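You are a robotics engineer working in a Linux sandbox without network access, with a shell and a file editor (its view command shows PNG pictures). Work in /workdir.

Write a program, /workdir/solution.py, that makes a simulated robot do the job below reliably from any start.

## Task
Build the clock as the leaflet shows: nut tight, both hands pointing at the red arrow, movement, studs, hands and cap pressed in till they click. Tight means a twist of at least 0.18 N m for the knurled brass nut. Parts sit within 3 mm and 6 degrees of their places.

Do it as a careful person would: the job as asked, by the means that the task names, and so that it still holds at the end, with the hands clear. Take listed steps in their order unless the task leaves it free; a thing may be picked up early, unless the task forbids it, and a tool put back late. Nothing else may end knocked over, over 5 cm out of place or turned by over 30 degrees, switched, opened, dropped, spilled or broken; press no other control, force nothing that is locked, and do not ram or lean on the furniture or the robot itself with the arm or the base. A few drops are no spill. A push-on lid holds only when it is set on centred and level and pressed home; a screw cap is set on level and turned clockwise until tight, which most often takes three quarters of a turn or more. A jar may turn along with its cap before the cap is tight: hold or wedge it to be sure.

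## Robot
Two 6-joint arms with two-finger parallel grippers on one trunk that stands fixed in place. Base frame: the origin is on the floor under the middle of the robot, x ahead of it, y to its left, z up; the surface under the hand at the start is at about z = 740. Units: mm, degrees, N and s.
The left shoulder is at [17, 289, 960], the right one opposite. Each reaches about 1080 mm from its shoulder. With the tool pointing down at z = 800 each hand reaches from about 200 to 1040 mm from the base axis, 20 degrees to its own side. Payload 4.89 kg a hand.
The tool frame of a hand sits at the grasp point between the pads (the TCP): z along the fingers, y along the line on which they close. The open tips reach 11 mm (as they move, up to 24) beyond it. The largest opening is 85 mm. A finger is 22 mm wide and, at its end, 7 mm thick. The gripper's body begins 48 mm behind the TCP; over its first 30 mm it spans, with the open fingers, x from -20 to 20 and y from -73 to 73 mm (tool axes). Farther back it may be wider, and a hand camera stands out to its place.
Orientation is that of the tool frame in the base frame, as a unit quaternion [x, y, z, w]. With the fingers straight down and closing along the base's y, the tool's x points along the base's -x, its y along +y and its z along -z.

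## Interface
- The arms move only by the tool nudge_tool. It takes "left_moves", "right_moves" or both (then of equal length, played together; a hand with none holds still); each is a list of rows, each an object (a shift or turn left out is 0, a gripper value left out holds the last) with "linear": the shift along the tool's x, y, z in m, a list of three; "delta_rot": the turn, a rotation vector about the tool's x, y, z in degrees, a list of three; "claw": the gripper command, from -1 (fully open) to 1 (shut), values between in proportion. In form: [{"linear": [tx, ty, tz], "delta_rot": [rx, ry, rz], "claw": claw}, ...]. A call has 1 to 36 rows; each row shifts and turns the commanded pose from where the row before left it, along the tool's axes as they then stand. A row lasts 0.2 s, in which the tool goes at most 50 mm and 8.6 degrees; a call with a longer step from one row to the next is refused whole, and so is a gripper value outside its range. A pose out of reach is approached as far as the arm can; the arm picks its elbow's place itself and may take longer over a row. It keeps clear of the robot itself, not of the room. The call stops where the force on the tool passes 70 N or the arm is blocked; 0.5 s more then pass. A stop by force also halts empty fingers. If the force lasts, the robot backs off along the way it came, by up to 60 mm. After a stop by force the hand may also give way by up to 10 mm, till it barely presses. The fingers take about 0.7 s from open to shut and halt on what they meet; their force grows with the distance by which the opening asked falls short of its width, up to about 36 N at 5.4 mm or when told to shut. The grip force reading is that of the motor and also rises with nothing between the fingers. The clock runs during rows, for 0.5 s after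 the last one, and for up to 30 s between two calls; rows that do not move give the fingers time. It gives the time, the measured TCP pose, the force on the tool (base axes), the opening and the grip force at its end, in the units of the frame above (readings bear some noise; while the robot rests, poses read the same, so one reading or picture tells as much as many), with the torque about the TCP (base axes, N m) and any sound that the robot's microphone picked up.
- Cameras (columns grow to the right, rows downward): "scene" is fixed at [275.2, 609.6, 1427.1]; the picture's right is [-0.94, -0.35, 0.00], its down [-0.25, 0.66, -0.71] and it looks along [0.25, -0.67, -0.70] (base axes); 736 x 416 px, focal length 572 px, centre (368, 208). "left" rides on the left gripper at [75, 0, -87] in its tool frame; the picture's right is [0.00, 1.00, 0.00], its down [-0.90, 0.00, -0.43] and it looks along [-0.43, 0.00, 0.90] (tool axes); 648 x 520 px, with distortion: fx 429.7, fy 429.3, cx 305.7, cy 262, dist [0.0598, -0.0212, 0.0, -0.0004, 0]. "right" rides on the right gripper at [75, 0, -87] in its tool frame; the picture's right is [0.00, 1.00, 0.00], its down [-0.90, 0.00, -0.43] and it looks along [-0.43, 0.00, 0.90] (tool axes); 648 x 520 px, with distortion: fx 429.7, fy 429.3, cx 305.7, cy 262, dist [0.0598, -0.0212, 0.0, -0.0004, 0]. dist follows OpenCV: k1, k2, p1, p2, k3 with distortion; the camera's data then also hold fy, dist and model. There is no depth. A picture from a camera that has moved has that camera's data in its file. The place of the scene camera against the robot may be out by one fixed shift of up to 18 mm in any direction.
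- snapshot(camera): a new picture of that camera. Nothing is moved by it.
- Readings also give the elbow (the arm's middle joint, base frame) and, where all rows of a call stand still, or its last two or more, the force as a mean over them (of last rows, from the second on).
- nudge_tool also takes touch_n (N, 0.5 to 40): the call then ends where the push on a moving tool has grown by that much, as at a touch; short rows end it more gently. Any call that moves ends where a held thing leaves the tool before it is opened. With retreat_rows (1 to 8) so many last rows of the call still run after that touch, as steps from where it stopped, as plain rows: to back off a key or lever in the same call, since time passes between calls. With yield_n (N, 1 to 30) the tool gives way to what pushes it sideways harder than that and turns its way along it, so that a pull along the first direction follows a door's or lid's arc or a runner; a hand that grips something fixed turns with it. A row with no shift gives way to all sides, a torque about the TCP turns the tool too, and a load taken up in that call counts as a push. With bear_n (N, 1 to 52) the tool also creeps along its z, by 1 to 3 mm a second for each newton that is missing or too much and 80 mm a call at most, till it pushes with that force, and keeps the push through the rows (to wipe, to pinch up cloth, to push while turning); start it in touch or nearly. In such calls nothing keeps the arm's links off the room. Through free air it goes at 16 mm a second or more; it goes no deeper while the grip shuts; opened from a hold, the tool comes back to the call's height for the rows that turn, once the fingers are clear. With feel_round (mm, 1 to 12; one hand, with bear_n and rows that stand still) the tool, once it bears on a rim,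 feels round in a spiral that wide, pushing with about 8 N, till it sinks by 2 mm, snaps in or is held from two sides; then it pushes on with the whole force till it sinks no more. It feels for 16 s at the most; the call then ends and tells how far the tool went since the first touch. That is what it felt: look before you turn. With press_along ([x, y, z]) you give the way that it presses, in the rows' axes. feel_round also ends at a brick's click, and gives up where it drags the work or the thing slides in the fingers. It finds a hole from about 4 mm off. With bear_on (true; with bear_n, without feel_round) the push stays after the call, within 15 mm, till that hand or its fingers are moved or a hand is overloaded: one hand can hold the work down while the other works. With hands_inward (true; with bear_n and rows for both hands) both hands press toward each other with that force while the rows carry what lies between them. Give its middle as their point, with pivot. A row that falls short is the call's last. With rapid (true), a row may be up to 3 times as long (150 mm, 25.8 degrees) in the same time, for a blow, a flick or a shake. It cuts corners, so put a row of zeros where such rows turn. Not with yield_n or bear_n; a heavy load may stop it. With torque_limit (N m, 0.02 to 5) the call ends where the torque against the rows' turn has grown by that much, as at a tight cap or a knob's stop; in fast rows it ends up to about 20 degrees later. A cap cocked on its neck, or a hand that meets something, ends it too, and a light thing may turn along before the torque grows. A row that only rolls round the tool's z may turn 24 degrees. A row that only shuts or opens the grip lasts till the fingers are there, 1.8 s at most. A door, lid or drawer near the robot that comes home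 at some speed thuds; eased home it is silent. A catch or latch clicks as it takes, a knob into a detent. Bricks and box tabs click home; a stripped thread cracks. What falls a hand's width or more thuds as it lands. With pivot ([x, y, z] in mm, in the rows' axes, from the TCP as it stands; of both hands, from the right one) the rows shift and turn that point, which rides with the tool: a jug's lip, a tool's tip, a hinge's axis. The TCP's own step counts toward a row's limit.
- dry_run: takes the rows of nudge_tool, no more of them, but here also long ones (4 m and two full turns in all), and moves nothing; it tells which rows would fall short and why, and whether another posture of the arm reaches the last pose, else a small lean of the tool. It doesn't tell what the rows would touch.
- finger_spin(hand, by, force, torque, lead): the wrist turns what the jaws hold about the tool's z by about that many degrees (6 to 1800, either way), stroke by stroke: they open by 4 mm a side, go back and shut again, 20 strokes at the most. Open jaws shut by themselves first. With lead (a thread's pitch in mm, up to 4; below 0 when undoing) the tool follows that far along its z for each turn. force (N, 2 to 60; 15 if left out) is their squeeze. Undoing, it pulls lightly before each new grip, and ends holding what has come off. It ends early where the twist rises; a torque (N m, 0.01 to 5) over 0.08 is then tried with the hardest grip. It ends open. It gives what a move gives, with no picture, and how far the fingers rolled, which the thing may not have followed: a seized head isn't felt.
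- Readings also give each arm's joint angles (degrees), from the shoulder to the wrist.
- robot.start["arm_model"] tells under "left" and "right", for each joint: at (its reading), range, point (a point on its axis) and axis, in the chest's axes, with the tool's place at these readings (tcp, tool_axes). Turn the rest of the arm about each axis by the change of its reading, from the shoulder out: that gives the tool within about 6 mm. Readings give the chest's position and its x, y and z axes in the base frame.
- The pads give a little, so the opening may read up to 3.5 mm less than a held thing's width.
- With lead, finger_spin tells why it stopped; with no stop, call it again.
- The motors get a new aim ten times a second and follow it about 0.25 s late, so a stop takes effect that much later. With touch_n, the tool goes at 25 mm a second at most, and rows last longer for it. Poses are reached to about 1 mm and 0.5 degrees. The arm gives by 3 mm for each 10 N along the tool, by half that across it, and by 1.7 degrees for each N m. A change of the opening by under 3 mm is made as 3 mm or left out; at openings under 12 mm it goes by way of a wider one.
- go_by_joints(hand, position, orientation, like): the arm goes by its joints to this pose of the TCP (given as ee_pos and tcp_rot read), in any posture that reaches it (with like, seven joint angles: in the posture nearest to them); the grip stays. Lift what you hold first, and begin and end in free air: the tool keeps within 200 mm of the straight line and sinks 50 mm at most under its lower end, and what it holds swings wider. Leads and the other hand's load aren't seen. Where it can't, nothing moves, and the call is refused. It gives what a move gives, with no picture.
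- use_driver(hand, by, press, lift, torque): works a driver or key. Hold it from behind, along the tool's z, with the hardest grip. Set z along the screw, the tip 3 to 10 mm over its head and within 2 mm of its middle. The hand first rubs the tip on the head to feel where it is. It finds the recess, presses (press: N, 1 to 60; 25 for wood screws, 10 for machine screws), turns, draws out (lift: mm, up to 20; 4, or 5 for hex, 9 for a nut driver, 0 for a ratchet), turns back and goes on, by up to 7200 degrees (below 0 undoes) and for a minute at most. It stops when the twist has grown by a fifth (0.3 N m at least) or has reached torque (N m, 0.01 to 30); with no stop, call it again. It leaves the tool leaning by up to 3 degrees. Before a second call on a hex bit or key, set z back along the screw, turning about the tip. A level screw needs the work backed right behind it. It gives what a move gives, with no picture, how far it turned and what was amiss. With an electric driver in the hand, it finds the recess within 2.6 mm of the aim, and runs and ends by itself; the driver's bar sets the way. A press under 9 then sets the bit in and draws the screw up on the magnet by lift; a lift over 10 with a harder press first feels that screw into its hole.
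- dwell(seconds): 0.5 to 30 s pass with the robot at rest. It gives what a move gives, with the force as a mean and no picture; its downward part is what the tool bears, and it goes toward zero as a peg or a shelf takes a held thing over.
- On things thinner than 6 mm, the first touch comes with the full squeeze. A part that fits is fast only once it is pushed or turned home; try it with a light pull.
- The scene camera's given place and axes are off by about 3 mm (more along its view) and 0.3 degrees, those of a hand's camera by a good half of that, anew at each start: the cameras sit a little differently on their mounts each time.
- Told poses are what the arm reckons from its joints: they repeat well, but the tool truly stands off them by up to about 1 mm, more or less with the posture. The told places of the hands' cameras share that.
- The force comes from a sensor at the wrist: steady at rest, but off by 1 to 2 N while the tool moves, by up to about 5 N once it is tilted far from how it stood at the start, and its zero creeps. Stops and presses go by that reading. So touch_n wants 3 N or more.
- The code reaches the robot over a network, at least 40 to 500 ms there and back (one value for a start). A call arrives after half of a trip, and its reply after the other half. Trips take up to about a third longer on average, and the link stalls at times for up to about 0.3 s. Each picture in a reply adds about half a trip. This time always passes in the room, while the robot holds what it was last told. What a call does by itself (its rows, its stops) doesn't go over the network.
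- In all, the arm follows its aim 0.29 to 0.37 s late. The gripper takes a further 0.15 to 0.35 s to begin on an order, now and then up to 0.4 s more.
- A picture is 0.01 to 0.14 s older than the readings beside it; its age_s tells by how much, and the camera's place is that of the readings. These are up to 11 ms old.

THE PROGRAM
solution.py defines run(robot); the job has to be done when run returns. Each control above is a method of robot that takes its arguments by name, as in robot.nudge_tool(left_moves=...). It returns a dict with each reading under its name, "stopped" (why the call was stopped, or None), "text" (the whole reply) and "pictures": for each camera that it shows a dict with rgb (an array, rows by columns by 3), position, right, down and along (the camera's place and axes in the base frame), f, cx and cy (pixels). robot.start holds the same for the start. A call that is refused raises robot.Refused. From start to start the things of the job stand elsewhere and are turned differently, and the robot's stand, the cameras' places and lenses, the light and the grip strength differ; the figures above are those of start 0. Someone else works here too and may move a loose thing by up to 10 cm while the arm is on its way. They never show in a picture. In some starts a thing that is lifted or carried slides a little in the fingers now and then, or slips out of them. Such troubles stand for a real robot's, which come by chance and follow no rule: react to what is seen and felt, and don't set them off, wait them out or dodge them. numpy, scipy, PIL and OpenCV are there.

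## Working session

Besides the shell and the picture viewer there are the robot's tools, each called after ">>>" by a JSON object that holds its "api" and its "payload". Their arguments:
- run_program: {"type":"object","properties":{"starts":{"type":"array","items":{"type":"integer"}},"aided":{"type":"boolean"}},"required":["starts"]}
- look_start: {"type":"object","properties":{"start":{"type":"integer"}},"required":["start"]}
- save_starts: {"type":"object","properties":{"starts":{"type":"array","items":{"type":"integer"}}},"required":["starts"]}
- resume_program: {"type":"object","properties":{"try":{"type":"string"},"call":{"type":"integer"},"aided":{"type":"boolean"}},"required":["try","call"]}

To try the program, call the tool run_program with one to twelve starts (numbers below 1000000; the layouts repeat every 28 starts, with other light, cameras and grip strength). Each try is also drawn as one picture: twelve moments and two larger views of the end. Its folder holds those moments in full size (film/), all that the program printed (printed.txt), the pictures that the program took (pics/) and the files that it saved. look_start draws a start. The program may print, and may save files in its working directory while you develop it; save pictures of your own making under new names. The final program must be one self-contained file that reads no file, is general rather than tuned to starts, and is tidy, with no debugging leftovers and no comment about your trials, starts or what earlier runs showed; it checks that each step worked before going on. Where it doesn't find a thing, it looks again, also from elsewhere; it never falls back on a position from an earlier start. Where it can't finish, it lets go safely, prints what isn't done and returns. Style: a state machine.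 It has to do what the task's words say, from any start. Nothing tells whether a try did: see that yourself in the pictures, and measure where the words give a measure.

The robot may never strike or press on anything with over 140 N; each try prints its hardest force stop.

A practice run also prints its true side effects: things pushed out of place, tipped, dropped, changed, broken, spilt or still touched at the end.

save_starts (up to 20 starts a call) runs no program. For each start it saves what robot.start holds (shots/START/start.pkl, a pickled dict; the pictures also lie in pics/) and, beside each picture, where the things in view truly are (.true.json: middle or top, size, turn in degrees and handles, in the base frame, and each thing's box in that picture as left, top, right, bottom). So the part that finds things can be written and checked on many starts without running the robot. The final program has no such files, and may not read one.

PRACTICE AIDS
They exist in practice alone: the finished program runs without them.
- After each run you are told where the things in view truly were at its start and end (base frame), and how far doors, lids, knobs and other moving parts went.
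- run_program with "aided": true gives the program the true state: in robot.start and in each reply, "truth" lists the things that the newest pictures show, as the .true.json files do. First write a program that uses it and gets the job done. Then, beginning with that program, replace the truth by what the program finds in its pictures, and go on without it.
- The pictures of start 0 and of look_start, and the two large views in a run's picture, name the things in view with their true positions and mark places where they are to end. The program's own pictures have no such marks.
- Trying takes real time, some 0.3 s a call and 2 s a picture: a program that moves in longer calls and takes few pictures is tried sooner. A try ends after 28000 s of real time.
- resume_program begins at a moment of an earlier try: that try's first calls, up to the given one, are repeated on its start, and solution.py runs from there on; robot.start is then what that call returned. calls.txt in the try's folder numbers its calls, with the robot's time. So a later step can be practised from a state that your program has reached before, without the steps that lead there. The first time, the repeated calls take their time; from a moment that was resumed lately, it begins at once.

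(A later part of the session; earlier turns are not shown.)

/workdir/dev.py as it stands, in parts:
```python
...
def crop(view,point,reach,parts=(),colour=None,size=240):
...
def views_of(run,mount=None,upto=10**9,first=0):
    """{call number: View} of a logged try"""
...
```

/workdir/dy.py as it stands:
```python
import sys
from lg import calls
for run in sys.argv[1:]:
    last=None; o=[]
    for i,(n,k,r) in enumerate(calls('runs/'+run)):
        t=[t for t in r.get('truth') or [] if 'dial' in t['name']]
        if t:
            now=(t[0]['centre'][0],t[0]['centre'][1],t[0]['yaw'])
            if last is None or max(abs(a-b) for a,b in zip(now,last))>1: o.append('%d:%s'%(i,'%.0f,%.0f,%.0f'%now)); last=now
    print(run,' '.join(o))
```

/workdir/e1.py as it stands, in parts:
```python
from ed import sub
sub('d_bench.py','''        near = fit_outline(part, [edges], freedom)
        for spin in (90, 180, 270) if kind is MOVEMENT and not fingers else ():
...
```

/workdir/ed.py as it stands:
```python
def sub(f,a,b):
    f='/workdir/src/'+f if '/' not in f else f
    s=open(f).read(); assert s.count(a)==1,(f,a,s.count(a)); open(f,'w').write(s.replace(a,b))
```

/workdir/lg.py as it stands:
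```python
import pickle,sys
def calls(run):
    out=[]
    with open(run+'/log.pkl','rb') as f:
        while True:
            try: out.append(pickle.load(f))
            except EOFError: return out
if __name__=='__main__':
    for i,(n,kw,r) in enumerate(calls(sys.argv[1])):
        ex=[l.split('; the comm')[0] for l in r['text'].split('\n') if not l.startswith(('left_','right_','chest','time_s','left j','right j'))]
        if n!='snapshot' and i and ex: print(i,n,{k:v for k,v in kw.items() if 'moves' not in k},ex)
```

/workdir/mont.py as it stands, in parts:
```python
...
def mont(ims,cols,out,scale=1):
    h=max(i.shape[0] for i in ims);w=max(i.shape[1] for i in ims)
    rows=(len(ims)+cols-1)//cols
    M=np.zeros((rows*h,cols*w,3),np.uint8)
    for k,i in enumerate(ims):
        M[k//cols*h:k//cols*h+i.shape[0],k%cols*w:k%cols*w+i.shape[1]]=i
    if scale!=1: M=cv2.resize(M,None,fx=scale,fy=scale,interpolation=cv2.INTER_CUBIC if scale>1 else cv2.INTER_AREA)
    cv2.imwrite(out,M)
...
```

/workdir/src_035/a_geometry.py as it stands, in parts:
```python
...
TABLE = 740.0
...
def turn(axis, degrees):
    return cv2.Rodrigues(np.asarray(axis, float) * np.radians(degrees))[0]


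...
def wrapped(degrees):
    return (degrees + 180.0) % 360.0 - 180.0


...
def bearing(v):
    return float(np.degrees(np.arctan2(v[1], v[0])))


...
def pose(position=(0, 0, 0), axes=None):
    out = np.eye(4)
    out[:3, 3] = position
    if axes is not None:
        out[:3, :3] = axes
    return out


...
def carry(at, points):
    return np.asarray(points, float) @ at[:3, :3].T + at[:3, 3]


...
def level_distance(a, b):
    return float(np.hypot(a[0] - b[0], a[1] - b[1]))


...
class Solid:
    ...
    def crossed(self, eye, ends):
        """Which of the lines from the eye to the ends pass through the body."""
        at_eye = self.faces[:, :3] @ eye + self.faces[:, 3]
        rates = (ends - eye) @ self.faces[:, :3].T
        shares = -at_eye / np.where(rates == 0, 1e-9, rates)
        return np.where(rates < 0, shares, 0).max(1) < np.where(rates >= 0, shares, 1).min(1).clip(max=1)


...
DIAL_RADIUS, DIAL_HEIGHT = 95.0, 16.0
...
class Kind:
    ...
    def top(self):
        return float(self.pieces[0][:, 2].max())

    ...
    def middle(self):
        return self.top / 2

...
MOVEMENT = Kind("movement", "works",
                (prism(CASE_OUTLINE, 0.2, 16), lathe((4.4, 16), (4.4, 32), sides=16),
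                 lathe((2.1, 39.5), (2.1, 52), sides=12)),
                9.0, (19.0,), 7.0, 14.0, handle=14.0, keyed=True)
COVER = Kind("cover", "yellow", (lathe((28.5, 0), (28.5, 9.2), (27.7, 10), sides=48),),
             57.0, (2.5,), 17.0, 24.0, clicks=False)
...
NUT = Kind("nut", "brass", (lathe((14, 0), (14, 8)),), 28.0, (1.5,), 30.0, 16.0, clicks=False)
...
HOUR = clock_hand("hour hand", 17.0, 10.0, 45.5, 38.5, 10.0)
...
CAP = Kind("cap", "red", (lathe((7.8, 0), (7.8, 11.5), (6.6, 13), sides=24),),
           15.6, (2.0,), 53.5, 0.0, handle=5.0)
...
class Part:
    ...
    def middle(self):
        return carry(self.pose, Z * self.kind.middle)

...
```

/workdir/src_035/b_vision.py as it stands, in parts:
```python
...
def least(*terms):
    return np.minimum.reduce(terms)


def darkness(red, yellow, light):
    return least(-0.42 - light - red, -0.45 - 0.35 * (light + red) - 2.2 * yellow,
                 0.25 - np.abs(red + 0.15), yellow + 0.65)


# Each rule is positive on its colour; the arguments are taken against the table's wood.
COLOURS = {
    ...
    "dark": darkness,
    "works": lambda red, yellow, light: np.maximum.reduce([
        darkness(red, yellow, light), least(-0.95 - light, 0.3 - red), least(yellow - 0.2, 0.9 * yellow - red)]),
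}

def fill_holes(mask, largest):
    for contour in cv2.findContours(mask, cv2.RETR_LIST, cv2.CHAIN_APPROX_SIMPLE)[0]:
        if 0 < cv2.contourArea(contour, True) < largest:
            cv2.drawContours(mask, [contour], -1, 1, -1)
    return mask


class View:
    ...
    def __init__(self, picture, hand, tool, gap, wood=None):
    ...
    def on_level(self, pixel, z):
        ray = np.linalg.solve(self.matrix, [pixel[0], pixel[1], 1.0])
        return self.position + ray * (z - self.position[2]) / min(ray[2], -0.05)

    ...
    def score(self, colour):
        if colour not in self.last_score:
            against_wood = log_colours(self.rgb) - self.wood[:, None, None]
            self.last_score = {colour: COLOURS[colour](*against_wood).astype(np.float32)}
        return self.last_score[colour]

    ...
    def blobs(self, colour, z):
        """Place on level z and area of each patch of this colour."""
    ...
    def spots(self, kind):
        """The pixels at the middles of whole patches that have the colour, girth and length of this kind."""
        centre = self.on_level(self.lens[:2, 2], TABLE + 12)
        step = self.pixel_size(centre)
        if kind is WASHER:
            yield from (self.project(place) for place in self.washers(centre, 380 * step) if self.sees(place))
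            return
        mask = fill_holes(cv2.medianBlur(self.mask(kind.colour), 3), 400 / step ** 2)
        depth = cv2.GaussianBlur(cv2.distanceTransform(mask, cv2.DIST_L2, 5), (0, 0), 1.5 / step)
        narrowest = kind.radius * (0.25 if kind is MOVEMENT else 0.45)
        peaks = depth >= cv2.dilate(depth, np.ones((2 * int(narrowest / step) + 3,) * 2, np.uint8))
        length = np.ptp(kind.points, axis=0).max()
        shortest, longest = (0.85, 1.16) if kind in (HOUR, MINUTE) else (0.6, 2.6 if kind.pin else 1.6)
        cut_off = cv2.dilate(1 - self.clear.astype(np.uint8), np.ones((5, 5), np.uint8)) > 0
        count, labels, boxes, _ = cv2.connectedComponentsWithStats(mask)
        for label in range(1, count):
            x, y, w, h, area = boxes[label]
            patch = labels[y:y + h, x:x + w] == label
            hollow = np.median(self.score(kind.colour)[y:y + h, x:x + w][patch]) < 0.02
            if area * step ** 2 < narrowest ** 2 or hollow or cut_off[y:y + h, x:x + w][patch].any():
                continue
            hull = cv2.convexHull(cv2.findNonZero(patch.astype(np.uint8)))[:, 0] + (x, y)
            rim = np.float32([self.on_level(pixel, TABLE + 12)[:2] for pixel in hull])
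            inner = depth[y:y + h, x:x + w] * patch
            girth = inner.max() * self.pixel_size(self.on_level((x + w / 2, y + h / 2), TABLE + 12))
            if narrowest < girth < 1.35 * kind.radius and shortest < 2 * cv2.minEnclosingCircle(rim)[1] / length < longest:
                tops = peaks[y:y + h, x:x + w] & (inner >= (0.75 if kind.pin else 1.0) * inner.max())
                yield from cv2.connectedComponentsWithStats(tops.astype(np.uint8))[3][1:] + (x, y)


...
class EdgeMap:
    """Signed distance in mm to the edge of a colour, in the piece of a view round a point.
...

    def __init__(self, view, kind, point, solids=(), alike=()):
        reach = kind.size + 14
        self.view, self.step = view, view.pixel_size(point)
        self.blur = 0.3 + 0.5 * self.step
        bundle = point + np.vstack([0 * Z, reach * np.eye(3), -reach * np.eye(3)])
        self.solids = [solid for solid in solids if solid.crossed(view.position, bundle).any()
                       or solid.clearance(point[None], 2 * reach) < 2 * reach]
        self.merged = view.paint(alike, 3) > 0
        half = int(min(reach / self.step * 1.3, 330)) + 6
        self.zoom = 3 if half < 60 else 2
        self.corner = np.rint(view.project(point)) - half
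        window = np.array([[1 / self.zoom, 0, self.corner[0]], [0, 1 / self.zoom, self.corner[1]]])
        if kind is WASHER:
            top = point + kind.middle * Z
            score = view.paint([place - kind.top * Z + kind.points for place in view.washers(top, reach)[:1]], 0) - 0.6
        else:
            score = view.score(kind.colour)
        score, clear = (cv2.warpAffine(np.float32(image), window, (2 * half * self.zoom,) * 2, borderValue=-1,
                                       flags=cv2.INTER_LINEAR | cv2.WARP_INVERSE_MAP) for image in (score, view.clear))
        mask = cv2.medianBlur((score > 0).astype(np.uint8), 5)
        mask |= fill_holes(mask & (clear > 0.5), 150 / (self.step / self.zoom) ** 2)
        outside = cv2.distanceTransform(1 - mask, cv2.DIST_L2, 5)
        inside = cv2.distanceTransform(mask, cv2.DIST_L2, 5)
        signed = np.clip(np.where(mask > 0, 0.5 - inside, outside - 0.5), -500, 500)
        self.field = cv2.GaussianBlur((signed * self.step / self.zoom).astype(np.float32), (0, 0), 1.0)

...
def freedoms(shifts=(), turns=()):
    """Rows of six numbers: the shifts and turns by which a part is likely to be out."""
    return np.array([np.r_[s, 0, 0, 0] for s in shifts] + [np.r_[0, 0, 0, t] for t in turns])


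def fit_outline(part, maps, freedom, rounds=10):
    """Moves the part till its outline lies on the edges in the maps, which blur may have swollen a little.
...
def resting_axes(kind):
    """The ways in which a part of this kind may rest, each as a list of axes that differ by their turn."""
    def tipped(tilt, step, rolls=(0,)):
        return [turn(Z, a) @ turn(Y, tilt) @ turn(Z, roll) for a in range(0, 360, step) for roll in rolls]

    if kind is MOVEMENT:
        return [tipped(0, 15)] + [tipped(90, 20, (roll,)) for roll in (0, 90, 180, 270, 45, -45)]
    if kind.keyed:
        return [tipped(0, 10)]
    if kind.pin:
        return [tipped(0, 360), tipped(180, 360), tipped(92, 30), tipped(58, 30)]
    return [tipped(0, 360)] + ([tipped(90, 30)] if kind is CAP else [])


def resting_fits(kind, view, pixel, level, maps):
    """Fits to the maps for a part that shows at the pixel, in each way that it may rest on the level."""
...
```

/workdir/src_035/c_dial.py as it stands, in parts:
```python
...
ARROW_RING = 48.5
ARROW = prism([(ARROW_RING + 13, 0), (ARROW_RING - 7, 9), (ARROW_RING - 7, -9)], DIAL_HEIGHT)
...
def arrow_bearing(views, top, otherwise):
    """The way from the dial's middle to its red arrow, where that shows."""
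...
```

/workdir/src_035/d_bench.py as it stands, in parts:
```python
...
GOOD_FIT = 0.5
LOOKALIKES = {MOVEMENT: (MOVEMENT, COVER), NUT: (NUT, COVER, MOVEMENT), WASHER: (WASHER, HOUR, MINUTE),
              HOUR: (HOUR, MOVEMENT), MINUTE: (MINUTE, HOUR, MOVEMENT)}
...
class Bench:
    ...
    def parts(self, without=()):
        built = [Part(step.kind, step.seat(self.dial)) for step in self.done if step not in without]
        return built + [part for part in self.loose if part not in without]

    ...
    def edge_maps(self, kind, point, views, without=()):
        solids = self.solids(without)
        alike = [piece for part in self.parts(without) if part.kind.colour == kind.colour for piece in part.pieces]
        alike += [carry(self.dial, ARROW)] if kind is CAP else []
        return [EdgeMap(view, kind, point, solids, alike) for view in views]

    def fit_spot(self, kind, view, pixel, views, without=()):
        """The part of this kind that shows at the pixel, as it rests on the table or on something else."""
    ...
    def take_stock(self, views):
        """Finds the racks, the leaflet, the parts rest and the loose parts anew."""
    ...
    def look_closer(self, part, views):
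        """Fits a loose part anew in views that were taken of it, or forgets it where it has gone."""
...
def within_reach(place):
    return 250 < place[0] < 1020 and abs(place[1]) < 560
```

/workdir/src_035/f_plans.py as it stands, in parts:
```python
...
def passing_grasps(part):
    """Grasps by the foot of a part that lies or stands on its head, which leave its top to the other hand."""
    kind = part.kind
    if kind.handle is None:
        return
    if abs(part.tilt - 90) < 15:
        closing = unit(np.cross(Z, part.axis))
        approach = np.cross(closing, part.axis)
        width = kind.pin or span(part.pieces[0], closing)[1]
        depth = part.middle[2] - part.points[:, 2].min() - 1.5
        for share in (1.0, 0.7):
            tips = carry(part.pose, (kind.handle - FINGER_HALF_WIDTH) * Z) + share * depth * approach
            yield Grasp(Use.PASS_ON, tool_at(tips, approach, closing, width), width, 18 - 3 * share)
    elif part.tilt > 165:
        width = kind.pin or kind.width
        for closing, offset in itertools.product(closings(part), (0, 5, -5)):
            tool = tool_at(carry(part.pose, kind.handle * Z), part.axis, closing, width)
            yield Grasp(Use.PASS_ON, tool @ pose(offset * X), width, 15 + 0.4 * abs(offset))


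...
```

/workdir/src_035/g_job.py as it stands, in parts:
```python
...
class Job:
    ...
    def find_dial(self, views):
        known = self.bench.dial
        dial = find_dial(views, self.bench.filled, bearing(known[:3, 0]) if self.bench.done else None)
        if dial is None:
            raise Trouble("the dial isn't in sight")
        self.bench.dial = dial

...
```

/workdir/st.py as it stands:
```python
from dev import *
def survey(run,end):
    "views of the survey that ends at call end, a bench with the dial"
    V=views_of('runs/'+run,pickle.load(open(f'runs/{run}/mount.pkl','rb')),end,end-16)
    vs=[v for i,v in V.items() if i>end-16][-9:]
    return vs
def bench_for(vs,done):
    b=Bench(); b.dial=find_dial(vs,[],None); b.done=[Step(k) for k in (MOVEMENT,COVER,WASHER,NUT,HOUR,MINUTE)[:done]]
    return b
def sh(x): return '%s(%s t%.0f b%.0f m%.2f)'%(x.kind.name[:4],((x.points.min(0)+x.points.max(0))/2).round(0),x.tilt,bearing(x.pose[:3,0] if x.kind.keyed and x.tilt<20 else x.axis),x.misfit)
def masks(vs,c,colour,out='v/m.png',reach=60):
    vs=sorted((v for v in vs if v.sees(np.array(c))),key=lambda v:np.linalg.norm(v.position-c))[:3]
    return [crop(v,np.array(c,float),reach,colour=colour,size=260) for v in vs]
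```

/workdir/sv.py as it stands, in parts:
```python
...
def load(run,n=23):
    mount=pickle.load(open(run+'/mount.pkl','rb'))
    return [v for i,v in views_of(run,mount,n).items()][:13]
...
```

View /workdir/v/m.png

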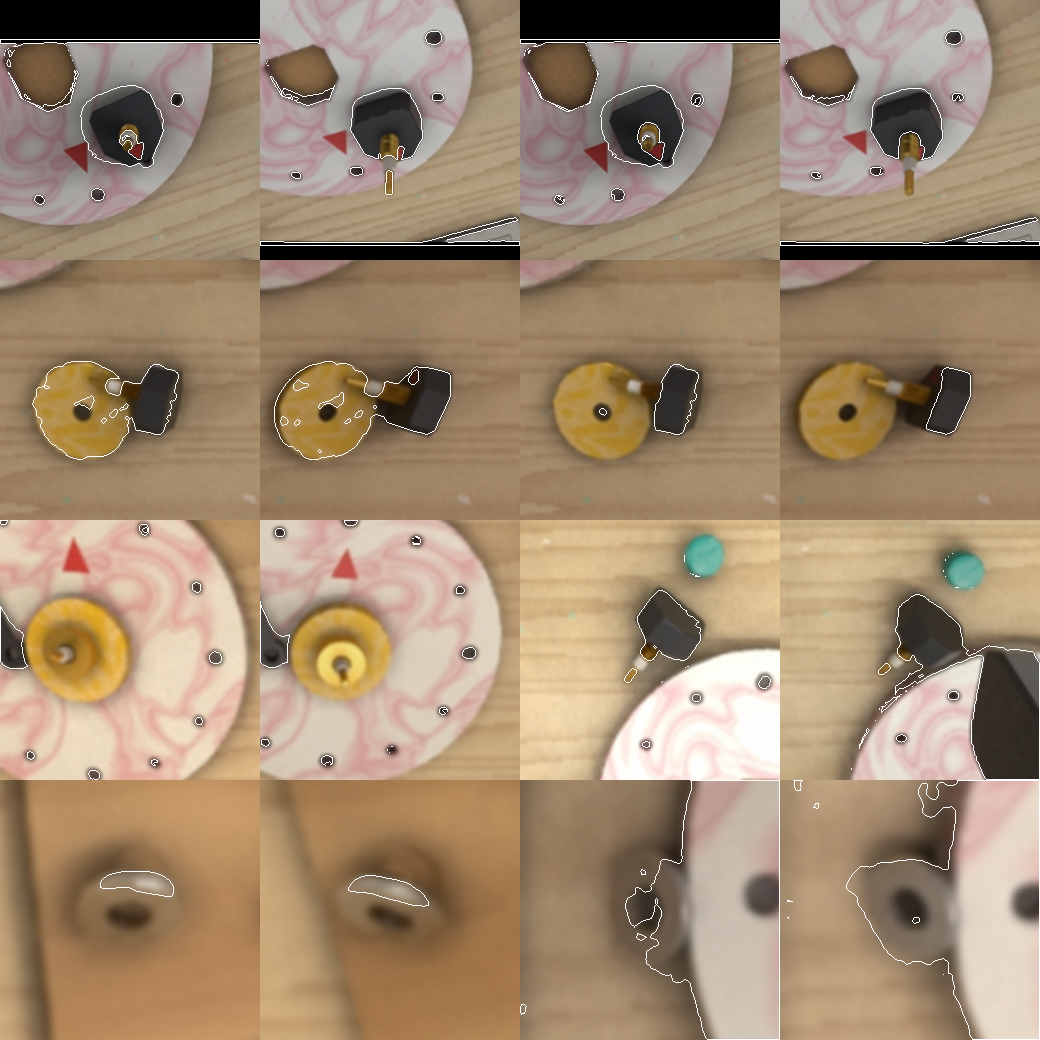

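```bash
cd /workdir && cat rp.py; grep "^\[60\]    take" runs/036_start1/notes.txt | fold -w 200; grep "^\[336\]    take" runs/036_start9/notes.txt | fold -w 200; cat > t.py <<'E'
from st import *
vs=survey('036_start9',336); b=bench_for(vs,4); b.take_stock(vs)
for v in vs:
    for p in v.spots(HOUR):
        print(v.on_level(p,760).round(), [ (pp.kind.name) for pp in b.parts() for s in pp.solids if s.crossed(v.position,v.on_level(p,TABLE)[None])[0]], sh(b.fit_spot(HOUR,v,p,[v])))
vs=survey('036_start1',60); b=bench_for(vs,0); b.take_stock(vs)
V=views_of('runs/036_start1',pickle.load(open('runs/036_start1/mount.pkl','rb')),65,60)
cl=[v for i,v in V.items() if i>60]
m=[p for p in b.loose if p.kind is MOVEMENT][0]; b.loose.remove(m)
for p in cl[-1].spots(MOVEMENT): print(cl[-1].on_level(p,m.middle[2]),sh(b.fit_spot(MOVEMENT,cl[-1],p,cl)))
E
python3 t.py
```

```text
# rp.py run: replays a log offline through the present solution.py (dev build); notes go to /tmp/rp_RUN/notes.txt
import sys,os
run=sys.argv[1]; os.makedirs('/tmp/rp_'+run,exist_ok=True); src=open('/workdir/solution.py').read(); os.chdir('/tmp/rp_'+run)
src=src.replace('_RESUME = None','_RESUME = (%r, %s)'%(run,sys.argv[2] if len(sys.argv)>2 else 100000))
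g={'__name__':'sol'}; import types; m=types.ModuleType('sol'); sys.modules['sol']=m; exec(compile(src,'solution.py','exec'),m.__dict__)
class R:
    class Refused(Exception): pass
    start=None
m.run(R()); os.remove('log.pkl')
import resource; print('peak MB',resource.getrusage(resource.RUSAGE_SELF).ru_maxrss/1024)
[60]    take_stock dial [572.2  23.3 740.7] b0.5 racks 3 rest True n=19 cov(401,66,5 t0 m0.08) mov(616,59,25 t0 m0.12) tea(401,191,6 t180 m0.01) tea(679,160,14 t0 m0.07) tea(577,-117,24 t0 m0.13) tea(
482,-302,14 t0 m0.14) ora(362,116,8 t92 m0.03) ora(583,230,24 t0 m0.03) ora(490,300,8 t92 m0.05) ora(617,264,8 t92 m0.08) ora(584,-159,24 t0 m0.11) ora(590,-200,24 t0 m0.12) ora(542,-166,24 t0 m0.12) 
ora(472,-135,8 t92 m0.13) cap(686,-308,6 t0 m0.16) nut(577,-279,4 t0 m0.13) hou(648,-113,22 t0 m0.14) min(648,-158,22 t0 m0.15) was(676,-215,18 t0 m0.08) cpu44
[336]    take_stock dial [728.   36.4 738.8] b176.4 racks 2 rest True n=15 tea(694,-109,24 t0 m0.07) tea(589,-241,14 t0 m0.10) tea(629,231,24 t0 m0.13) tea(755,182,14 t0 m0.14) ora(692,-151,24 t0 m0.0
3) ora(628,273,24 t0 m0.04) ora(597,-113,8 t92 m0.05) ora(705,-269,6 t180 m0.07) ora(597,-187,8 t92 m0.07) ora(715,228,8 t92 m0.11) ora(572,198,8 t92 m0.11) ora(581,100,8 t92 m0.11) cap(634,-347,7 t0 
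m0.11) hou(730,-2,18 t0 m0.15) min(754,-168,20 t0 m0.11) cpu6
[727.  -4. 760.] ['hour hand', 'hour hand'] hour([727.   9. 764.] t0 b76 m0.49)
[723.  -3. 760.] ['hour hand', 'hour hand'] hour([707.  -5. 770.] t0 b-153 m0.41)
[727.  -3. 760.] ['hour hand', 'hour hand'] hour([726. -21. 764.] t0 b-97 m0.56)
[728.  -2. 760.] ['hour hand', 'hour hand'] hour([711.  -6. 764.] t0 b-178 m0.54)
[612.74  54.72 764.8 ] move([611.  57. 783.] t0 b-94 m0.58)
```

```bash
cd /workdir && cat > t.py <<'E'
from st import *
vs=survey('036_start1',60); b=bench_for(vs,0); b.take_stock(vs); print([r[:3,3].round() for r in b.racks])
V=views_of('runs/036_start1',pickle.load(open('runs/036_start1/mount.pkl','rb')),65,60)
cl=[v for i,v in V.items() if i>60]
m=[p for p in b.loose if p.kind is MOVEMENT][0]; b.loose.remove(m)
maps=b.edge_maps(MOVEMENT,m.middle,cl)
f=fit_outline(m,maps,freedoms([8*X,8*Y,Z],[25*Z])); print(sh(m),sh(f))
p=next(cl[-1].spots(MOVEMENT))
maps=b.edge_maps(MOVEMENT,cl[-1].on_level(p,TABLE+12),cl); print(cl[-1].on_level(p,TABLE+12))
f=fit_outline(m,maps,freedoms([8*X,8*Y,Z],[25*Z])); print(sh(f))
for lv in (740,757):
    print(lv,[sh(f) for f in resting_fits(MOVEMENT,cl[-1],p,lv,maps)][:5])
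mont([crop(v,m.middle,60,[f],'works',360) for v in cl],2,'v/m.png')
E
python3 t.py
```

```text
[array([561., 230., 740.]), array([ 562., -162.,  740.]), array([ 664., -121.,  740.])]
move([616.  59. 783.] t0 b3 m0.12) move([614.  58. 782.] t0 b5 m0.43)
[614.26  53.68 752.  ]
move([615.  58. 782.] t0 b6 m0.44)
740 ['move([621.  53. 766.] t0 b155 m0.52)', 'move([618.  52. 766.] t0 b65 m0.60)', 'move([623.  53. 766.] t0 b148 m0.46)', 'move([622.  54. 766.] t0 b-151 m0.60)', 'move([624.  49. 758.] t90 b-44 m0.55)']
757 ['move([612.  57. 783.] t0 b-59 m0.64)', 'move([611.  56. 783.] t0 b-86 m0.60)', 'move([611.  57. 783.] t0 b-94 m0.58)', 'move([612.  58. 783.] t0 b-46 m0.65)', 'move([598.  56. 775.] t90 b-151 m0.74)']
```

```bash
cd /workdir && sed -n '/^\[90\]/,/^\[121\]/p' runs/036_start2/notes.txt | cut -c1-170; python3 dy.py 036_start9 036_start2; sed -n '/^\[70\]/,/^\[100\]/p;/^\[191\]/,/^\[215\]/p' runs/036_start9/notes.txt | cut -c1-150
```

```text
[90]    take_stock dial [700.7 -33.4 740.5] b5.0 racks 2 rest True n=19 cov(442,273,5 t0 m0.12) mov(687,-37,25 t0 m0.33) tea(583,-177,24 t0 m0.09) tea(579,-319,14 t0 m0.1
[90]    errand G(right SET_IN c0 open19 lean0 move([686.9 -36.6 756.8] t0 b-146 m0.33))
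[90] LOOK movement t219
[94]    look_closer move([688.3 -31.5 753.8] t10 b128 m0.41) err[-7.2  0.2 -0.2] y-100 t27
[94]     G(right SET_IN c0 open19 lean10 move([688.3 -31.5 753.8] t10 b128 m0.41))
[94] PICK movement t254
[96]    adjust [ 0.  -0.1 -0. ] m0.49
[98]    touch 5N 0.9 
[99]    grip right 9.7 40N
[100] SET_IN movement t267
[102]    locate_dial True [701.3 -33.9 740.3] b5.1
[102]    fit_held moved [-0.2 -0.  -0.3] turn 93.6 m0.27 err[ 1.   3.  -1.3] y134 t8
[104]    locate_dial True [701.  -33.6 740.4] b5.1
[104]    fit_held moved [-0.4 -0.1 -0.5] turn 2.2 m0.31 err[ 2.5 -0.9 -0. ] y41 t8
[106]    touch 7N 14.5 stop
[107]    feel_in [0.1, -4.4, -0.5] z798.8
[110]    locate_dial True [700.8 -33.5 740.3] b5.0
[110]    fit_held moved [-0.  -0.1 -0. ] turn 2.4 m0.31 err[ 2.4 -1.3 -0.1] y38 t9
[112]    touch 7N 13.5 stop
[113]    feel_in [-1.5, -7.1, 1.1] z799.3
[116]    locate_dial True [700.3 -32.2 740.2] b4.8
[116]    fit_held moved [-0.2 -0.  -0.3] turn 3.9 m0.29 err[ 3.  -1.8 -0.7] y38 t7
[118]    touch 7N 13.8 stop
[119]    feel_in [-0.4, -0.2, -1.3] z796.8
[120] movement: it doesn't go into its seat
[120] RECOVER movement t347
[121] SET_ASIDE movement t349
036_start9 0:741,36,86 92:738,35,87 98:734,37,87 159:728,36,86
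036_start2 0:702,-34,-85 119:699,-33,-86
[70]    take_stock dial [741.4  36.8 738.9] b-173.5 racks 2 rest True n=19 cov(773,322,5 t0 m0.11) mov(698,33,23 t0 m0.09) tea(589,-241,14 t0 m0.09) t
[70]    errand G(left SET_IN c0 open19 lean0 move([698.   33.2 754.8] t0 b174 m0.09))
[70] LOOK movement t158
[75]    look_closer move([697.7  33.9 754.8] t0 b173 m0.34) err[ 0.2  0.4 -1.1] y83 t0
[75]     G(left SET_IN c0 open19 lean0 move([697.7  33.9 754.8] t0 b173 m0.34))
[75] PICK movement t198
[77]    adjust [-0.2 -0.  -0.1] m0.22
[79]    touch 5N -0.2 
[80]    grip left 9.2 32N
[81] SET_IN movement t211
[83]    locate_dial True [741.2  36.8 739.2] b-173.5
[83]    fit_held moved [-0.4  0.1 -0.6] turn 1.0 m0.11 err[-0.1  0.9  0.7] y97 t0
[85]    touch 7N 15.2 stop
[86]    feel_in [-4.3, -1.6, -3.3] | it sank and bears again, or is held from two sides z794.0
[89]    locate_dial True [740.4  35.7 739.1] b-173.5
[89]    fit_held moved [-0.8  0.  -1.1] turn 0.5 m0.26 err[1.3 0.3 0.2] y94 t7
[91]    touch 7N 13.5 stop
[92]    feel_in [-3.8, -0.7, -0.9] z794.2
[95]    locate_dial True [737.8  35.1 739.2] b-173.5
[95]    fit_held moved [-0.3  0.  -0.5] turn 0.1 m0.19 err[2.1 1.  1. ] y91 t7
[97]    touch 7N 13.4 stop
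[98]    feel_in [-3.7, 2.0, -6.7] | snap | it sank and bears again, or is held from two sides z787.9
[100] CHECK movement t290
[191]    take_stock dial [727.9  36.3 738.9] b176.5 racks 2 rest True n=17 tea(589,-241,14 t0 m0.08) tea(755,182,14 t0 m0.10) tea(693,-109,24 t0 m0.11
[191]    errand G(right SET_IN c0 open34 lean0 wash([ 777.2 -228.3  757.7] t0 b0 m0.03))
[191] LOOK washer t489
[195]    look_closer wash([ 777.3 -228.4  758.3] t0 b0 m0.05) err[ 0.3 -0.4 -0.2] y-99 t18
[195]     G(right SET_IN c0 open34 lean0 wash([ 777.3 -228.4  758.3] t0 b0 m0.05))
[195] PICK washer t512
[197]    adjust [ 0.  -0.1  0.3] m0.01
[199]    touch 5N -0.4 
[200]    grip right 23.6 32N
[201] SET_IN washer t525
[203]    locate_dial True [727.8  35.5 739.8] b176.5
[203]    fit_held moved [-0.1 -0.3 -0.1] turn 0.0 m0.01 err[ 1.1 -0.4 -0.3] y-90 t16
[205]    touch 7N 6.2 stop
[207] CHECK washer t538
[208]    locate_dial True [727.9  35.5 739.8] b176.5
[208]    fit_seat washer m0.03 d0.5 turn 0.0
[208]    errand G(right SET_IN c0 open38 lean0 nut([ 718.7 -370.5  740. ] t0 b0 m0.05))
[208] LOOK nut t538
[212]    look_closer nut([ 719.2 -370.4  740. ] t0 b0 m0.07) err[ 0.2 -0.4  0. ] y105 t0
[212]     G(right SET_IN c0 open38 lean0 nut([ 719.2 -370.4  740. ] t0 b0 m0.07))
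[212] PICK nut t546
[214]    adjust [ 0.   0.1 -0.2] m0.12
[216]    touch 5N 0.7 
[217]    grip right 28.1 32N
[218] SET_IN nut t556
[218]    DROP at row 3 of 12
[220] nut: it slipped out of the fingers
[220] RECOVER nut t561
[220] SURVEY nut t561
[236]    take_stock dial [727.6  36.5 738.8] b176.5 racks 2 rest True n=16 tea(589,-241,14 t0 m0.08) tea(694,-109,24 t0 m0.11) tea(755,182,14 t0 m0.12
[236]    errand G(right SET_IN c1 open38 lean0 nut([ 718.4 -288.4  740. ] t0 b0 m0.08))
[236] LOOK nut t585
[240]    look_closer nut([ 719.  -288.4  740. ] t0 b0 m0.07) err[ 0.  -0.4  0. ] y97 t0
[240]     G(right SET_IN c1 open38 lean0 nut([ 719.  -288.4  740. ] t0 b0 m0.07))
[240] PICK nut t600
[242]    adjust [-0.1 -0.  -0.2] m0.13
[244]    touch 5N -0.1 
[245]    grip right 28.1 31N
[246] SET_IN nut t611
[248]    locate_dial True [727.6  35.7 739.9] b176.5
[248]    fit_held moved [-0.2  0.  -0.3] turn 0.0 m0.10 err[ 0.  -0.8  0.1] y108 t0
[250]    touch 7N 6.2 stop
[252] TIGHTEN nut t623
[254]    locate_dial True [728.1  35.9 739.8] b176.5
[256]    touch 4N 13.2 stop
[256]    feel_top 9.16
[260]    grip right 27.6 32N
[260]    take_nut left 9.2 ahead 326 z 805.3
[264]    grip right 27.6 32N
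[264]    take_nut left 7.9 ahead 326 z 803.5
[268]    grip right 27.6 32N
[268]    take_nut left 6.5 ahead 326 z 802.1
[272]    grip right 27.6 31N
[272]    take_nut left 5.4 ahead 326 z 801.1
[276]    grip right 28.1 32N
[276]    take_nut left 3.9 ahead 326 z 799.2
[280]    grip right 28.1 32N
[280]    take_nut left 2.5 ahead 326 z 798.2
[284]    grip right 28.1 32N
[284]    take_nut left 0.9 ahead 326 z 796.0
[288]    grip right 27.6 32N
[288]    take_nut left 0.0 ahead 326 z 796.3
[301]    twist_nut True 0.22
[303] PRESS nut t746
[305]    locate_dial True [728.2  35.8 739.7] b176.4
[307]    touch 4N 4.0 stop
[307]    feel_top 0.00
[308]    errand G(right SET_IN c0 open27 lean0 hour([ 758.5 -123.1  756. ] t0 b-5 m0.13))
[308] LOOK hour hand t755
[312]    look_closer hour([ 758.6 -122.9  756.1] t0 b-6 m0.13)
[312]     G(right SET_IN c0 open27 lean0 hour([ 758.6 -122.9  756.1] t0 b-6 m0.13))
[312] PICK hour hand t761
[314]    adjust [ 0.1 -0.1  0. ] m0.15
[316]    touch 5N -0.4 
[317]    grip right 16.8 32N
[318] SET_IN hour hand t774
[318]    DROP at row 21 of 24
[320] hour hand: it slipped out of the fingers
[320] RECOVER hour hand t783
[320] SURVEY hour hand t783
[336]    take_stock dial [728.   36.4 738.8] b176.4 racks 2 rest True n=15 tea(694,-109,24 t0 m0.07) tea(589,-241,14 t0 m0.10) tea(629,231,24 t0 m0.13
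[336]    errand None
[336] PRESS hour hand t809
[338]    locate_dial True [728.2  35.8 739.9] b176.4
[340]    touch 4N -0.2 
[340]    feel_top -4.15
[341] hour hand: the finger tips find its seat -4 mm off its height
[341] RECOVER hour hand t825
[341] SURVEY hour hand t825
[357]    take_stock dial [728.2  36.5 738.9] b176.4 racks 2 rest True n=15 tea(589,-241,14 t0 m0.09) tea(755,182,14 t0 m0.11) tea(629,231,24 t0 m0.12)
[357]    errand None
[357] PRESS hour hand t849
[359]    locate_dial True [728.   35.8 739.9] b176.4
[361]    touch 4N 0.1 
[361]    feel_top -3.88
[362] hour hand: the finger tips find its seat -4 mm off its height
[362] RECOVER hour hand t866
[362] SURVEY hour hand t866
[378]    take_stock dial [727.8  36.6 739. ] b176.4 racks 2 rest True n=15 tea(589,-241,14 t0 m0.07) tea(693,-109,24 t0 m0.11) tea(755,182,14 t0 m0.11
[378]    errand None
[378] PRESS hour hand t891
[380]    locate_dial True [728.3  36.  739.8] b176.4
[382]    touch 4N 0.2 
[382]    feel_top -3.76
[383] hour hand: the finger tips find its seat -4 mm off its height
[383] RECOVER hour hand t909
[383] SURVEY hour hand t909
[399]    take_stock dial [728.1  36.6 738.9] b176.4 racks 2 rest True n=15 tea(589,-241,14 t0 m0.08) tea(693,-108,24 t0 m0.09) tea(629,231,24 t0 m0.11
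[399]    errand None
[399] PRESS hour hand t935
[401]    locate_dial True [728.   35.9 739.7] b176.4
[403]    touch 4N 0.0 
[403]    feel_top -3.98
[404] hour hand: the finger tips find its seat -4 mm off its height
[404] RECOVER hour hand t951
[404] SURVEY hour hand t951
[420]    take_stock dial [728.1  36.5 738.9] b176.4 racks 2 rest True n=15 tea(589,-241,14 t0 m0.09) tea(755,182,14 t0 m0.11) tea(694,-109,24 t0 m0.11
[420] FINISH hour hand t976
[420] Not done: teal stud at 12 o'clock, teal stud at 3 o'clock, teal stud at 6 o'clock, teal stud at 9 o'clock, orange stud at 1 o'clock, orange stud
```

```bash
cd /workdir && cat src/c_dial.py; grep -o "^\[[0-9]*\]    \(take_stock dial\|locate_dial [A-Za-z]*\) \[[^]]*\] b[-0-9.]*" runs/036_start9/notes.txt | head -14
```

```text
# ---------------------------------------------------------------- the dial

DIAL = lathe((DIAL_RADIUS, 0), (DIAL_RADIUS, DIAL_HEIGHT), sides=48)
ARROW_RING = 48.5
ARROW = prism([(ARROW_RING + 13, 0), (ARROW_RING - 7, 9), (ARROW_RING - 7, -9)], DIAL_HEIGHT)


def hole_sightings(view, dial, slack=4.0):
    """The stud holes that show empty in the view, as {number: pixel of the hole's middle}."""
    step, found = 0.2, {}
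    for k, place in enumerate(hole_places(dial) - HOLE_CHAMFER * Z):
        radius = hole_kind(k).pin / 2 + 0.15
        half = radius + slack + 1
        corner, n = place - half * (X + Y), int(2 * half / step)
        if not view.sees([place + (radius + 1) * heading(a) for a in range(0, 360, 60)]).all():
            continue
        patch = view.flatten(view.rgb, corner, (n, n), step)[..., 0]
        low, high = np.percentile(patch, [2, 70])
        if low > 0.62 * high:
            continue
        dark = (patch < (low + high) / 2).astype(np.uint8)
        _, _, stats, centres = cv2.connectedComponentsWithStats(dark)
        for (x, y, w, h, area), centre in zip(stats[1:], centres[1:]):
            whole = x > 0 and y > 0 and x + w < n and y + h < n
            round_ = abs(w - h) * step < 1.2 and area > 0.7 * w * h
            if whole and round_ and abs(np.sqrt(area / np.pi) * step - radius) < 0.5:
                found[k] = view.project(corner + step * np.r_[centre, 0])
    return found


def rim_sightings(view, dial, slack=6.0):
    """Pixels of the dial's upper edge, where it stands against the table."""
    top = carry(dial, DIAL_HEIGHT * Z)
    radii = np.arange(DIAL_RADIUS - slack, DIAL_RADIUS + slack, 0.25)
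    pixels = []
    for a in range(0, 360, 4):
        line = top + radii[:, None] * heading(a)
        if (view.position - line[0]) @ heading(a) > 0 or not view.sees(line[::8]).all():
            continue
        at = view.project(line).astype(np.float32)[None]
        score = cv2.remap(view.score("pale"), at[..., 0], at[..., 1], cv2.INTER_LINEAR)[0]
        pale = np.flatnonzero(score > 0)
        if len(pale) > 6 and pale[-1] < len(radii) - 4 and len(pale) == pale[-1] + 1:
            pixels.append(at[0, pale[-1]] / 2 + at[0, pale[-1] + 1] / 2)
    return pixels


def arrow_bearing(views, top, otherwise):
    """The way from the dial's middle to its red arrow, where that shows."""
    bearings = [bearing(place - top) for view in views for place, area in view.blobs("red", top[2])
                if abs(level_distance(place, top) - ARROW_RING) < 7 and 55 < area < 240]
    if not bearings:
        return otherwise
    return bearings[0] + float(np.median(wrapped(np.array(bearings) - bearings[0])))


def stud_sightings(view, dial, filled, slack):
    """The studs that show in the filled holes, as {number: pixel of the hole's middle}."""
    found = {}
    for k in filled:
        part = Part(hole_kind(k), Step(hole_kind(k), k).seat(dial))
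        if view.sees(part.points).all():
            edges = EdgeMap(view, part.kind, part.middle, [Solid(carry(dial, DIAL))])
            part = fit_outline(part, [edges], freedoms([slack * X, slack * Y]), 6)
            if part.misfit < 0.35:
                found[k] = view.project(part.pose[:3, 3] - HOLE_CHAMFER * Z)
    return found


def refine_dial(dial, views, filled=(), slack=4.0):
    """The dial's pose from its holes, studs and rim, or None if it doesn't show within slack of there."""
    holes = [(view, k, pixel, spread) for view in views
             for found, spread in ((hole_sightings(view, dial, slack), 0.15),
                                   (stud_sightings(view, dial, filled, slack), 0.5))
             for k, pixel in found.items()]
    rim = [(view, pixel) for view in views for pixel in rim_sightings(view, dial, slack + 2)]
    if len(holes) < 2 and len(rim) < 10:
        return None
    rim_from = np.array([view.position for view, _ in rim]).reshape(-1, 3)
    rim_rays = np.array([view.on_level(pixel, TABLE) for view, pixel in rim]).reshape(-1, 3) - rim_from
    spreads = np.array([spread for *_, spread in holes for _ in "xy"] + [0.8] * len(rim))

    def placed(x):
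        return pose([dial[0, 3] + x[0], dial[1, 3] + x[1], TABLE + x[2]], turn(Z, x[3]) @ dial[:3, :3])

    def errors(x):
        at = placed(x)
        places = hole_places(at) - HOLE_CHAMFER * Z
        of_holes = [(view.on_level(pixel, places[k, 2]) - places[k])[:2] for view, k, pixel, _ in holes]
        points = rim_from + rim_rays * ((at[2, 3] + DIAL_HEIGHT - rim_from[:, 2]) / rim_rays[:, 2])[:, None]
        of_rim = np.hypot(*(points - at[:3, 3])[:, :2].T) - DIAL_RADIUS + 0.35
        return np.r_[np.concatenate(of_holes + [of_rim]) / spreads, x / (8.0, 8.0, 0.5, 3.0)]

    start = least_squares(errors, np.zeros(4), loss="soft_l1").x
    result = least_squares(errors, start, loss="cauchy")
    return placed(result.x) if np.median(np.abs(result.fun[:-4]) * spreads) < 0.3 * slack else None


def find_dial(views, filled=(), old_way=None):
    """Searches the table for a pale disc with bare wood round it and a red arrow on it."""
    corner, size, step = np.array([200.0, -600.0, TABLE + DIAL_HEIGHT]), (225, 300), 4.0
    pale, seen = coverage(views, "pale", corner, size, step)
    radius = np.hypot(*np.mgrid[-28:29, -28:29]) * step
    disc, ring = (radius > 30) & (radius < DIAL_RADIUS - 2), (radius > DIAL_RADIUS + 3) & (radius < 112)
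    kernel = (disc / disc.sum() - ring / ring.sum()).astype(np.float32)
    match = cv2.filter2D((pale + 0.05) / (seen + 0.1), -1, kernel)
    for _ in range(3):
        row, column = np.unravel_index(np.argmax(match), match.shape)
        if match[row, column] < 0.4:
            break
        cv2.circle(match, (int(column), int(row)), 12, 0, -1)
        dial = pose(corner + step * np.array([column, row, 0]) - DIAL_HEIGHT * Z)
        for _ in range(2):
            way = arrow_bearing(views, carry(dial, DIAL_HEIGHT * Z), old_way)
            dial = None if way is None else refine_dial(pose(dial[:3, 3], turn(Z, way)), views, filled, 8.0)
            if dial is None:
                break
        else:
            return dial
    return None


def mount_error(dial, views):
    """The error of a hand camera's given place and axes, from the dial's holes in several views."""
    sightings = [hole_sightings(view, dial, 7.0) for view in views]
    if sum(len(found) >= 5 for found in sightings) < 3:
        return None

    def errors(x):
        places = hole_places(pose(dial[:3, 3] * (1, 1, 0) + TABLE * Z + x[6:9], turn(Z, x[9]) @ dial[:3, :3]))
        out = [x[:6] / (3.0, 3.0, 3.0, 0.25, 0.25, 0.25), x[8:9] / 0.3]
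        for view, found in zip(views, sightings):
            view.correct(x[:6])
            out += [(view.project(places[k] - HOLE_CHAMFER * Z) - pixel) / 0.5 for k, pixel in found.items()]
        return np.concatenate(out)

    result = least_squares(errors, np.zeros(10), loss="soft_l1")
    return result.x[:6] if np.median(np.abs(result.fun)) < 1.0 else None
[30]    take_stock dial [741.6  36.7 739.1] b176.0
[70]    take_stock dial [741.4  36.8 738.9] b-173.5
[83]    locate_dial True [741.2  36.8 739.2] b-173.5
[89]    locate_dial True [740.4  35.7 739.1] b-173.5
[95]    locate_dial True [737.8  35.1 739.2] b-173.5
[101]    locate_dial True [733.1  37.1 739.1] b-173.5
[143]    take_stock dial [733.5  37.  738.9] b176.8
[156]    locate_dial True [733.4  37.3 739.5] b177.1
[162]    locate_dial True [727.5  36.6 739.2] b177.1
[191]    take_stock dial [727.9  36.3 738.9] b176.5
[203]    locate_dial True [727.8  35.5 739.8] b176.5
[208]    locate_dial True [727.9  35.5 739.8] b176.5
[236]    take_stock dial [727.6  36.5 738.8] b176.5
[248]    locate_dial True [727.6  35.7 739.9] b176.5
```

```bash
cd /workdir && python3 - <<'E'
from ed import sub
# A: the dial's turn has to be borne out by its holes
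sub('c_dial.py','''def arrow_bearing(views, top, otherwise):
    """The way from the dial's middle to its red arrow, where that shows."""
    bearings = [bearing(place - top) for view in views for place, area in view.blobs("red", top[2])
                if abs(level_distance(place, top) - ARROW_RING) < 7 and 55 < area < 240]
    if not bearings:
        return otherwise
    return bearings[0] + float(np.median(wrapped(np.array(bearings) - bearings[0])))
''','''def arrow_bearings(views, top):
    """The ways in which the red arrow may lie from the dial's middle; something may hide a part of it."""
    seen = np.array([bearing(place - top) for view in views for place, area in view.blobs("red", top[2])
                     if abs(level_distance(place, top) - ARROW_RING) < 7 and 55 < area < 240])
    return [seen[0] + np.median(wrapped(seen - seen[0])) + by for by in (0, -10, 10)] if len(seen) else []
''')
sub('c_dial.py','''def refine_dial(dial, views, filled=(), slack=4.0):
    """The dial's pose from its holes, studs and rim, or None if it doesn't show within slack of there."""''',
'''def refine_dial(dial, views, filled, slack, fewest_holes=0):
    """The dial's pose from its holes, studs and rim, or None if it doesn't show within slack of there."""''')
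sub('c_dial.py','''    if len(holes) < 2 and len(rim) < 10:
        return None''','''    if len(holes) < 2 and len(rim) < 10 or len({k for _, k, *_ in holes}) < fewest_holes:
        return None''')
sub('c_dial.py','''def find_dial(views, filled=(), old_way=None):
    """Searches the table for a pale disc with bare wood round it and a red arrow on it."""''',
'''def find_dial(views, filled, known):
    """Searches the table for a pale disc with a ring of holes; it is turned as its arrow shows, or as last known."""''')
sub('c_dial.py','''        dial = pose(corner + step * np.array([column, row, 0]) - DIAL_HEIGHT * Z)
        for _ in range(2):
            way = arrow_bearing(views, carry(dial, DIAL_HEIGHT * Z), old_way)
            dial = None if way is None else refine_dial(pose(dial[:3, 3], turn(Z, way)), views, filled, 8.0)
            if dial is None:
                break
        else:
            return dial
    return None''','''        top = corner + step * np.array([column, row, 0])
        for way in arrow_bearings(views, top) + ([] if known is None else [bearing(known[:3, 0])]):
            dial = refine_dial(pose(top - DIAL_HEIGHT * Z, turn(Z, way)), views, filled, 8.0)
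            dial = None if dial is None else refine_dial(dial, views, filled, 8.0, 6)
            if dial is not None:
                return dial
    return None''')
sub('g_job.py','''        known = self.bench.dial
        dial = find_dial(views, self.bench.filled, bearing(known[:3, 0]) if self.bench.done else None)
''','''        dial = find_dial(views, self.bench.filled, self.bench.dial)
''')
# B: the movement tipped onto its spindle
sub('b_vision.py','''        return [tipped(0, 15)] + [tipped(90, 20, (roll,)) for roll in (0, 90, 180, 270, 45, -45)]''',
'''        return [tipped(0, 15)] + [tipped(tilt, 20, (roll,)) for tilt in (90, 114) for roll in (0, 90, 180, 270, 45, -45)]''')
sub('f_plans.py','if abs(part.tilt - 90) < 15:','if 75 < part.tilt < 122:')
# C: the movement is spotted by its case
sub('b_vision.py','''# Each rule is positive''','''def blackness(red, yellow, light):
    return np.maximum(darkness(red, yellow, light), least(-0.95 - light, 0.3 - red))


# Each rule is positive''')
sub('b_vision.py','''    "works": lambda red, yellow, light: np.maximum.reduce([
        darkness(red, yellow, light), least(-0.95 - light, 0.3 - red), least(yellow - 0.2, 0.9 * yellow - red)]),
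''','''    "case": blackness,
    "works": lambda red, yellow, light: np.maximum(blackness(red, yellow, light),
                                                   least(yellow - 0.2, 0.9 * yellow - red)),
''')
sub('b_vision.py','''        mask = fill_holes(cv2.medianBlur(self.mask(kind.colour), 3), 400 / step ** 2)
        depth''','''        colour = "case" if kind is MOVEMENT else kind.colour
        mask = fill_holes(cv2.medianBlur(self.mask(colour), 3), 400 / step ** 2)
        if kind.keyed:
            mask = cv2.morphologyEx(mask, cv2.MORPH_OPEN, np.ones((2 * int(1.6 / step) + 1,) * 2, np.uint8))
        depth''')
sub('b_vision.py','hollow = np.median(self.score(kind.colour)[','hollow = np.median(self.score(colour)[')
sub('d_bench.py','LOOKALIKES = {MOVEMENT: (MOVEMENT, COVER), NUT:','LOOKALIKES = {NUT:')
sub('d_bench.py','''        alike = [piece for part in self.parts(without) if part.kind.colour == kind.colour for piece in part.pieces]
        alike += [carry(self.dial, ARROW)] if kind is CAP else []
        return [EdgeMap(view, kind, point, solids, alike) for view in views]
''','''        colours = ("yellow", "brass", "dark") if kind is MOVEMENT else (kind.colour,)
        alike = [piece for part in self.parts(without) if part.kind.colour in colours for piece in part.pieces]
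        alike += [carry(self.dial, ARROW)] if kind is CAP else []
        # On the pale dial a dark part can't be told from its shadow as sharply.
        blur = 1.0 if kind.keyed and level_distance(point, self.dial[:3, 3]) < DIAL_RADIUS else 0.0
        return [EdgeMap(view, kind, point, solids, alike, blur) for view in views]
''')
sub('b_vision.py','def __init__(self, view, kind, point, solids=(), alike=()):','def __init__(self, view, kind, point, solids=(), alike=(), blur=0.0):')
sub('b_vision.py','self.blur = 0.3 + 0.5 * self.step','self.blur = max(blur, 0.3 + 0.5 * self.step)')
sub('d_bench.py','return 250 < place[0] < 1020 and abs(place[1]) < 560','return 250 < place[0] < 1020 and -560 < place[1] < 490')
E
sed -i 's/find_dial(vs,\[\],None)/find_dial(vs,[],None)/' st.py
cat > t.py <<'E'
from st import *
for run,end,done,kind in (('036_start9',70,0,MOVEMENT),('036_start1',60,0,MOVEMENT),('036_start7',60,0,MOVEMENT),('036_start11',60,0,MOVEMENT),('036_start13',70,0,MOVEMENT),('036_start2',70,0,MOVEMENT),('036_start9',336,4,HOUR)):
    vs=survey(run,end); b=bench_for(vs,done); t=time.time(); b.take_stock(vs)
    tr=[(t['centre'],t['yaw'],t['tilt']) for v in vs for t in v.truth if kind.name in t['name']][:1]
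    print(run,b.dial[:3,3].round(),round(bearing(b.dial[:3,0])),[sh(p) for p in b.loose if p.kind is kind],tr,round(time.time()-t))
    if run=='036_start1':
        V=views_of('runs/036_start1',pickle.load(open('runs/036_start1/mount.pkl','rb')),65,60)
        print('  close',sh(b.look_closer([p for p in b.loose if p.kind is kind][0],[v for i,v in V.items() if i>60])))
E
python3 t.py
```

```text
036_start9 [741.  37. 739.] 176 ['move([698.  33. 781.] t0 b174 m0.05)'] [([698.0, 33.0, 782.0], 83.0, 0)] 26
036_start1 [572.  23. 741.] 0 ['move([616.  59. 783.] t0 b3 m0.08)'] [([616.0, 58.0, 782.0], -88.0, 0)] 33
  close move([611.  57. 783.] t0 b-93 m0.42)
036_start7 [694. -22. 741.] 109 ['move([766. 144. 760.] t114 b65 m0.21)'] [([773.0, 148.0, 752.0], -26.0, 114)] 22
036_start11 [589. -17. 740.] 175 ['move([742.  67. 758.] t90 b-107 m0.28)'] [([738.0, 67.0, 756.0], -104.0, 98)] 20
036_start13 [804. -40. 738.] -92 ['move([703. -98. 760.] t114 b-38 m0.28)'] [([709.0, -104.0, 752.0], 54.0, 114)] 21
036_start2 [701. -33. 740.] 5 ['move([689. -34. 782.] t0 b-139 m0.27)'] [([699.0, -35.0, 778.0], -100.0, 27)] 23
036_start9 [728.  36. 739.] 176 ['hour([713.  -8. 758.] t0 b-158 m0.11)'] [] 6
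```

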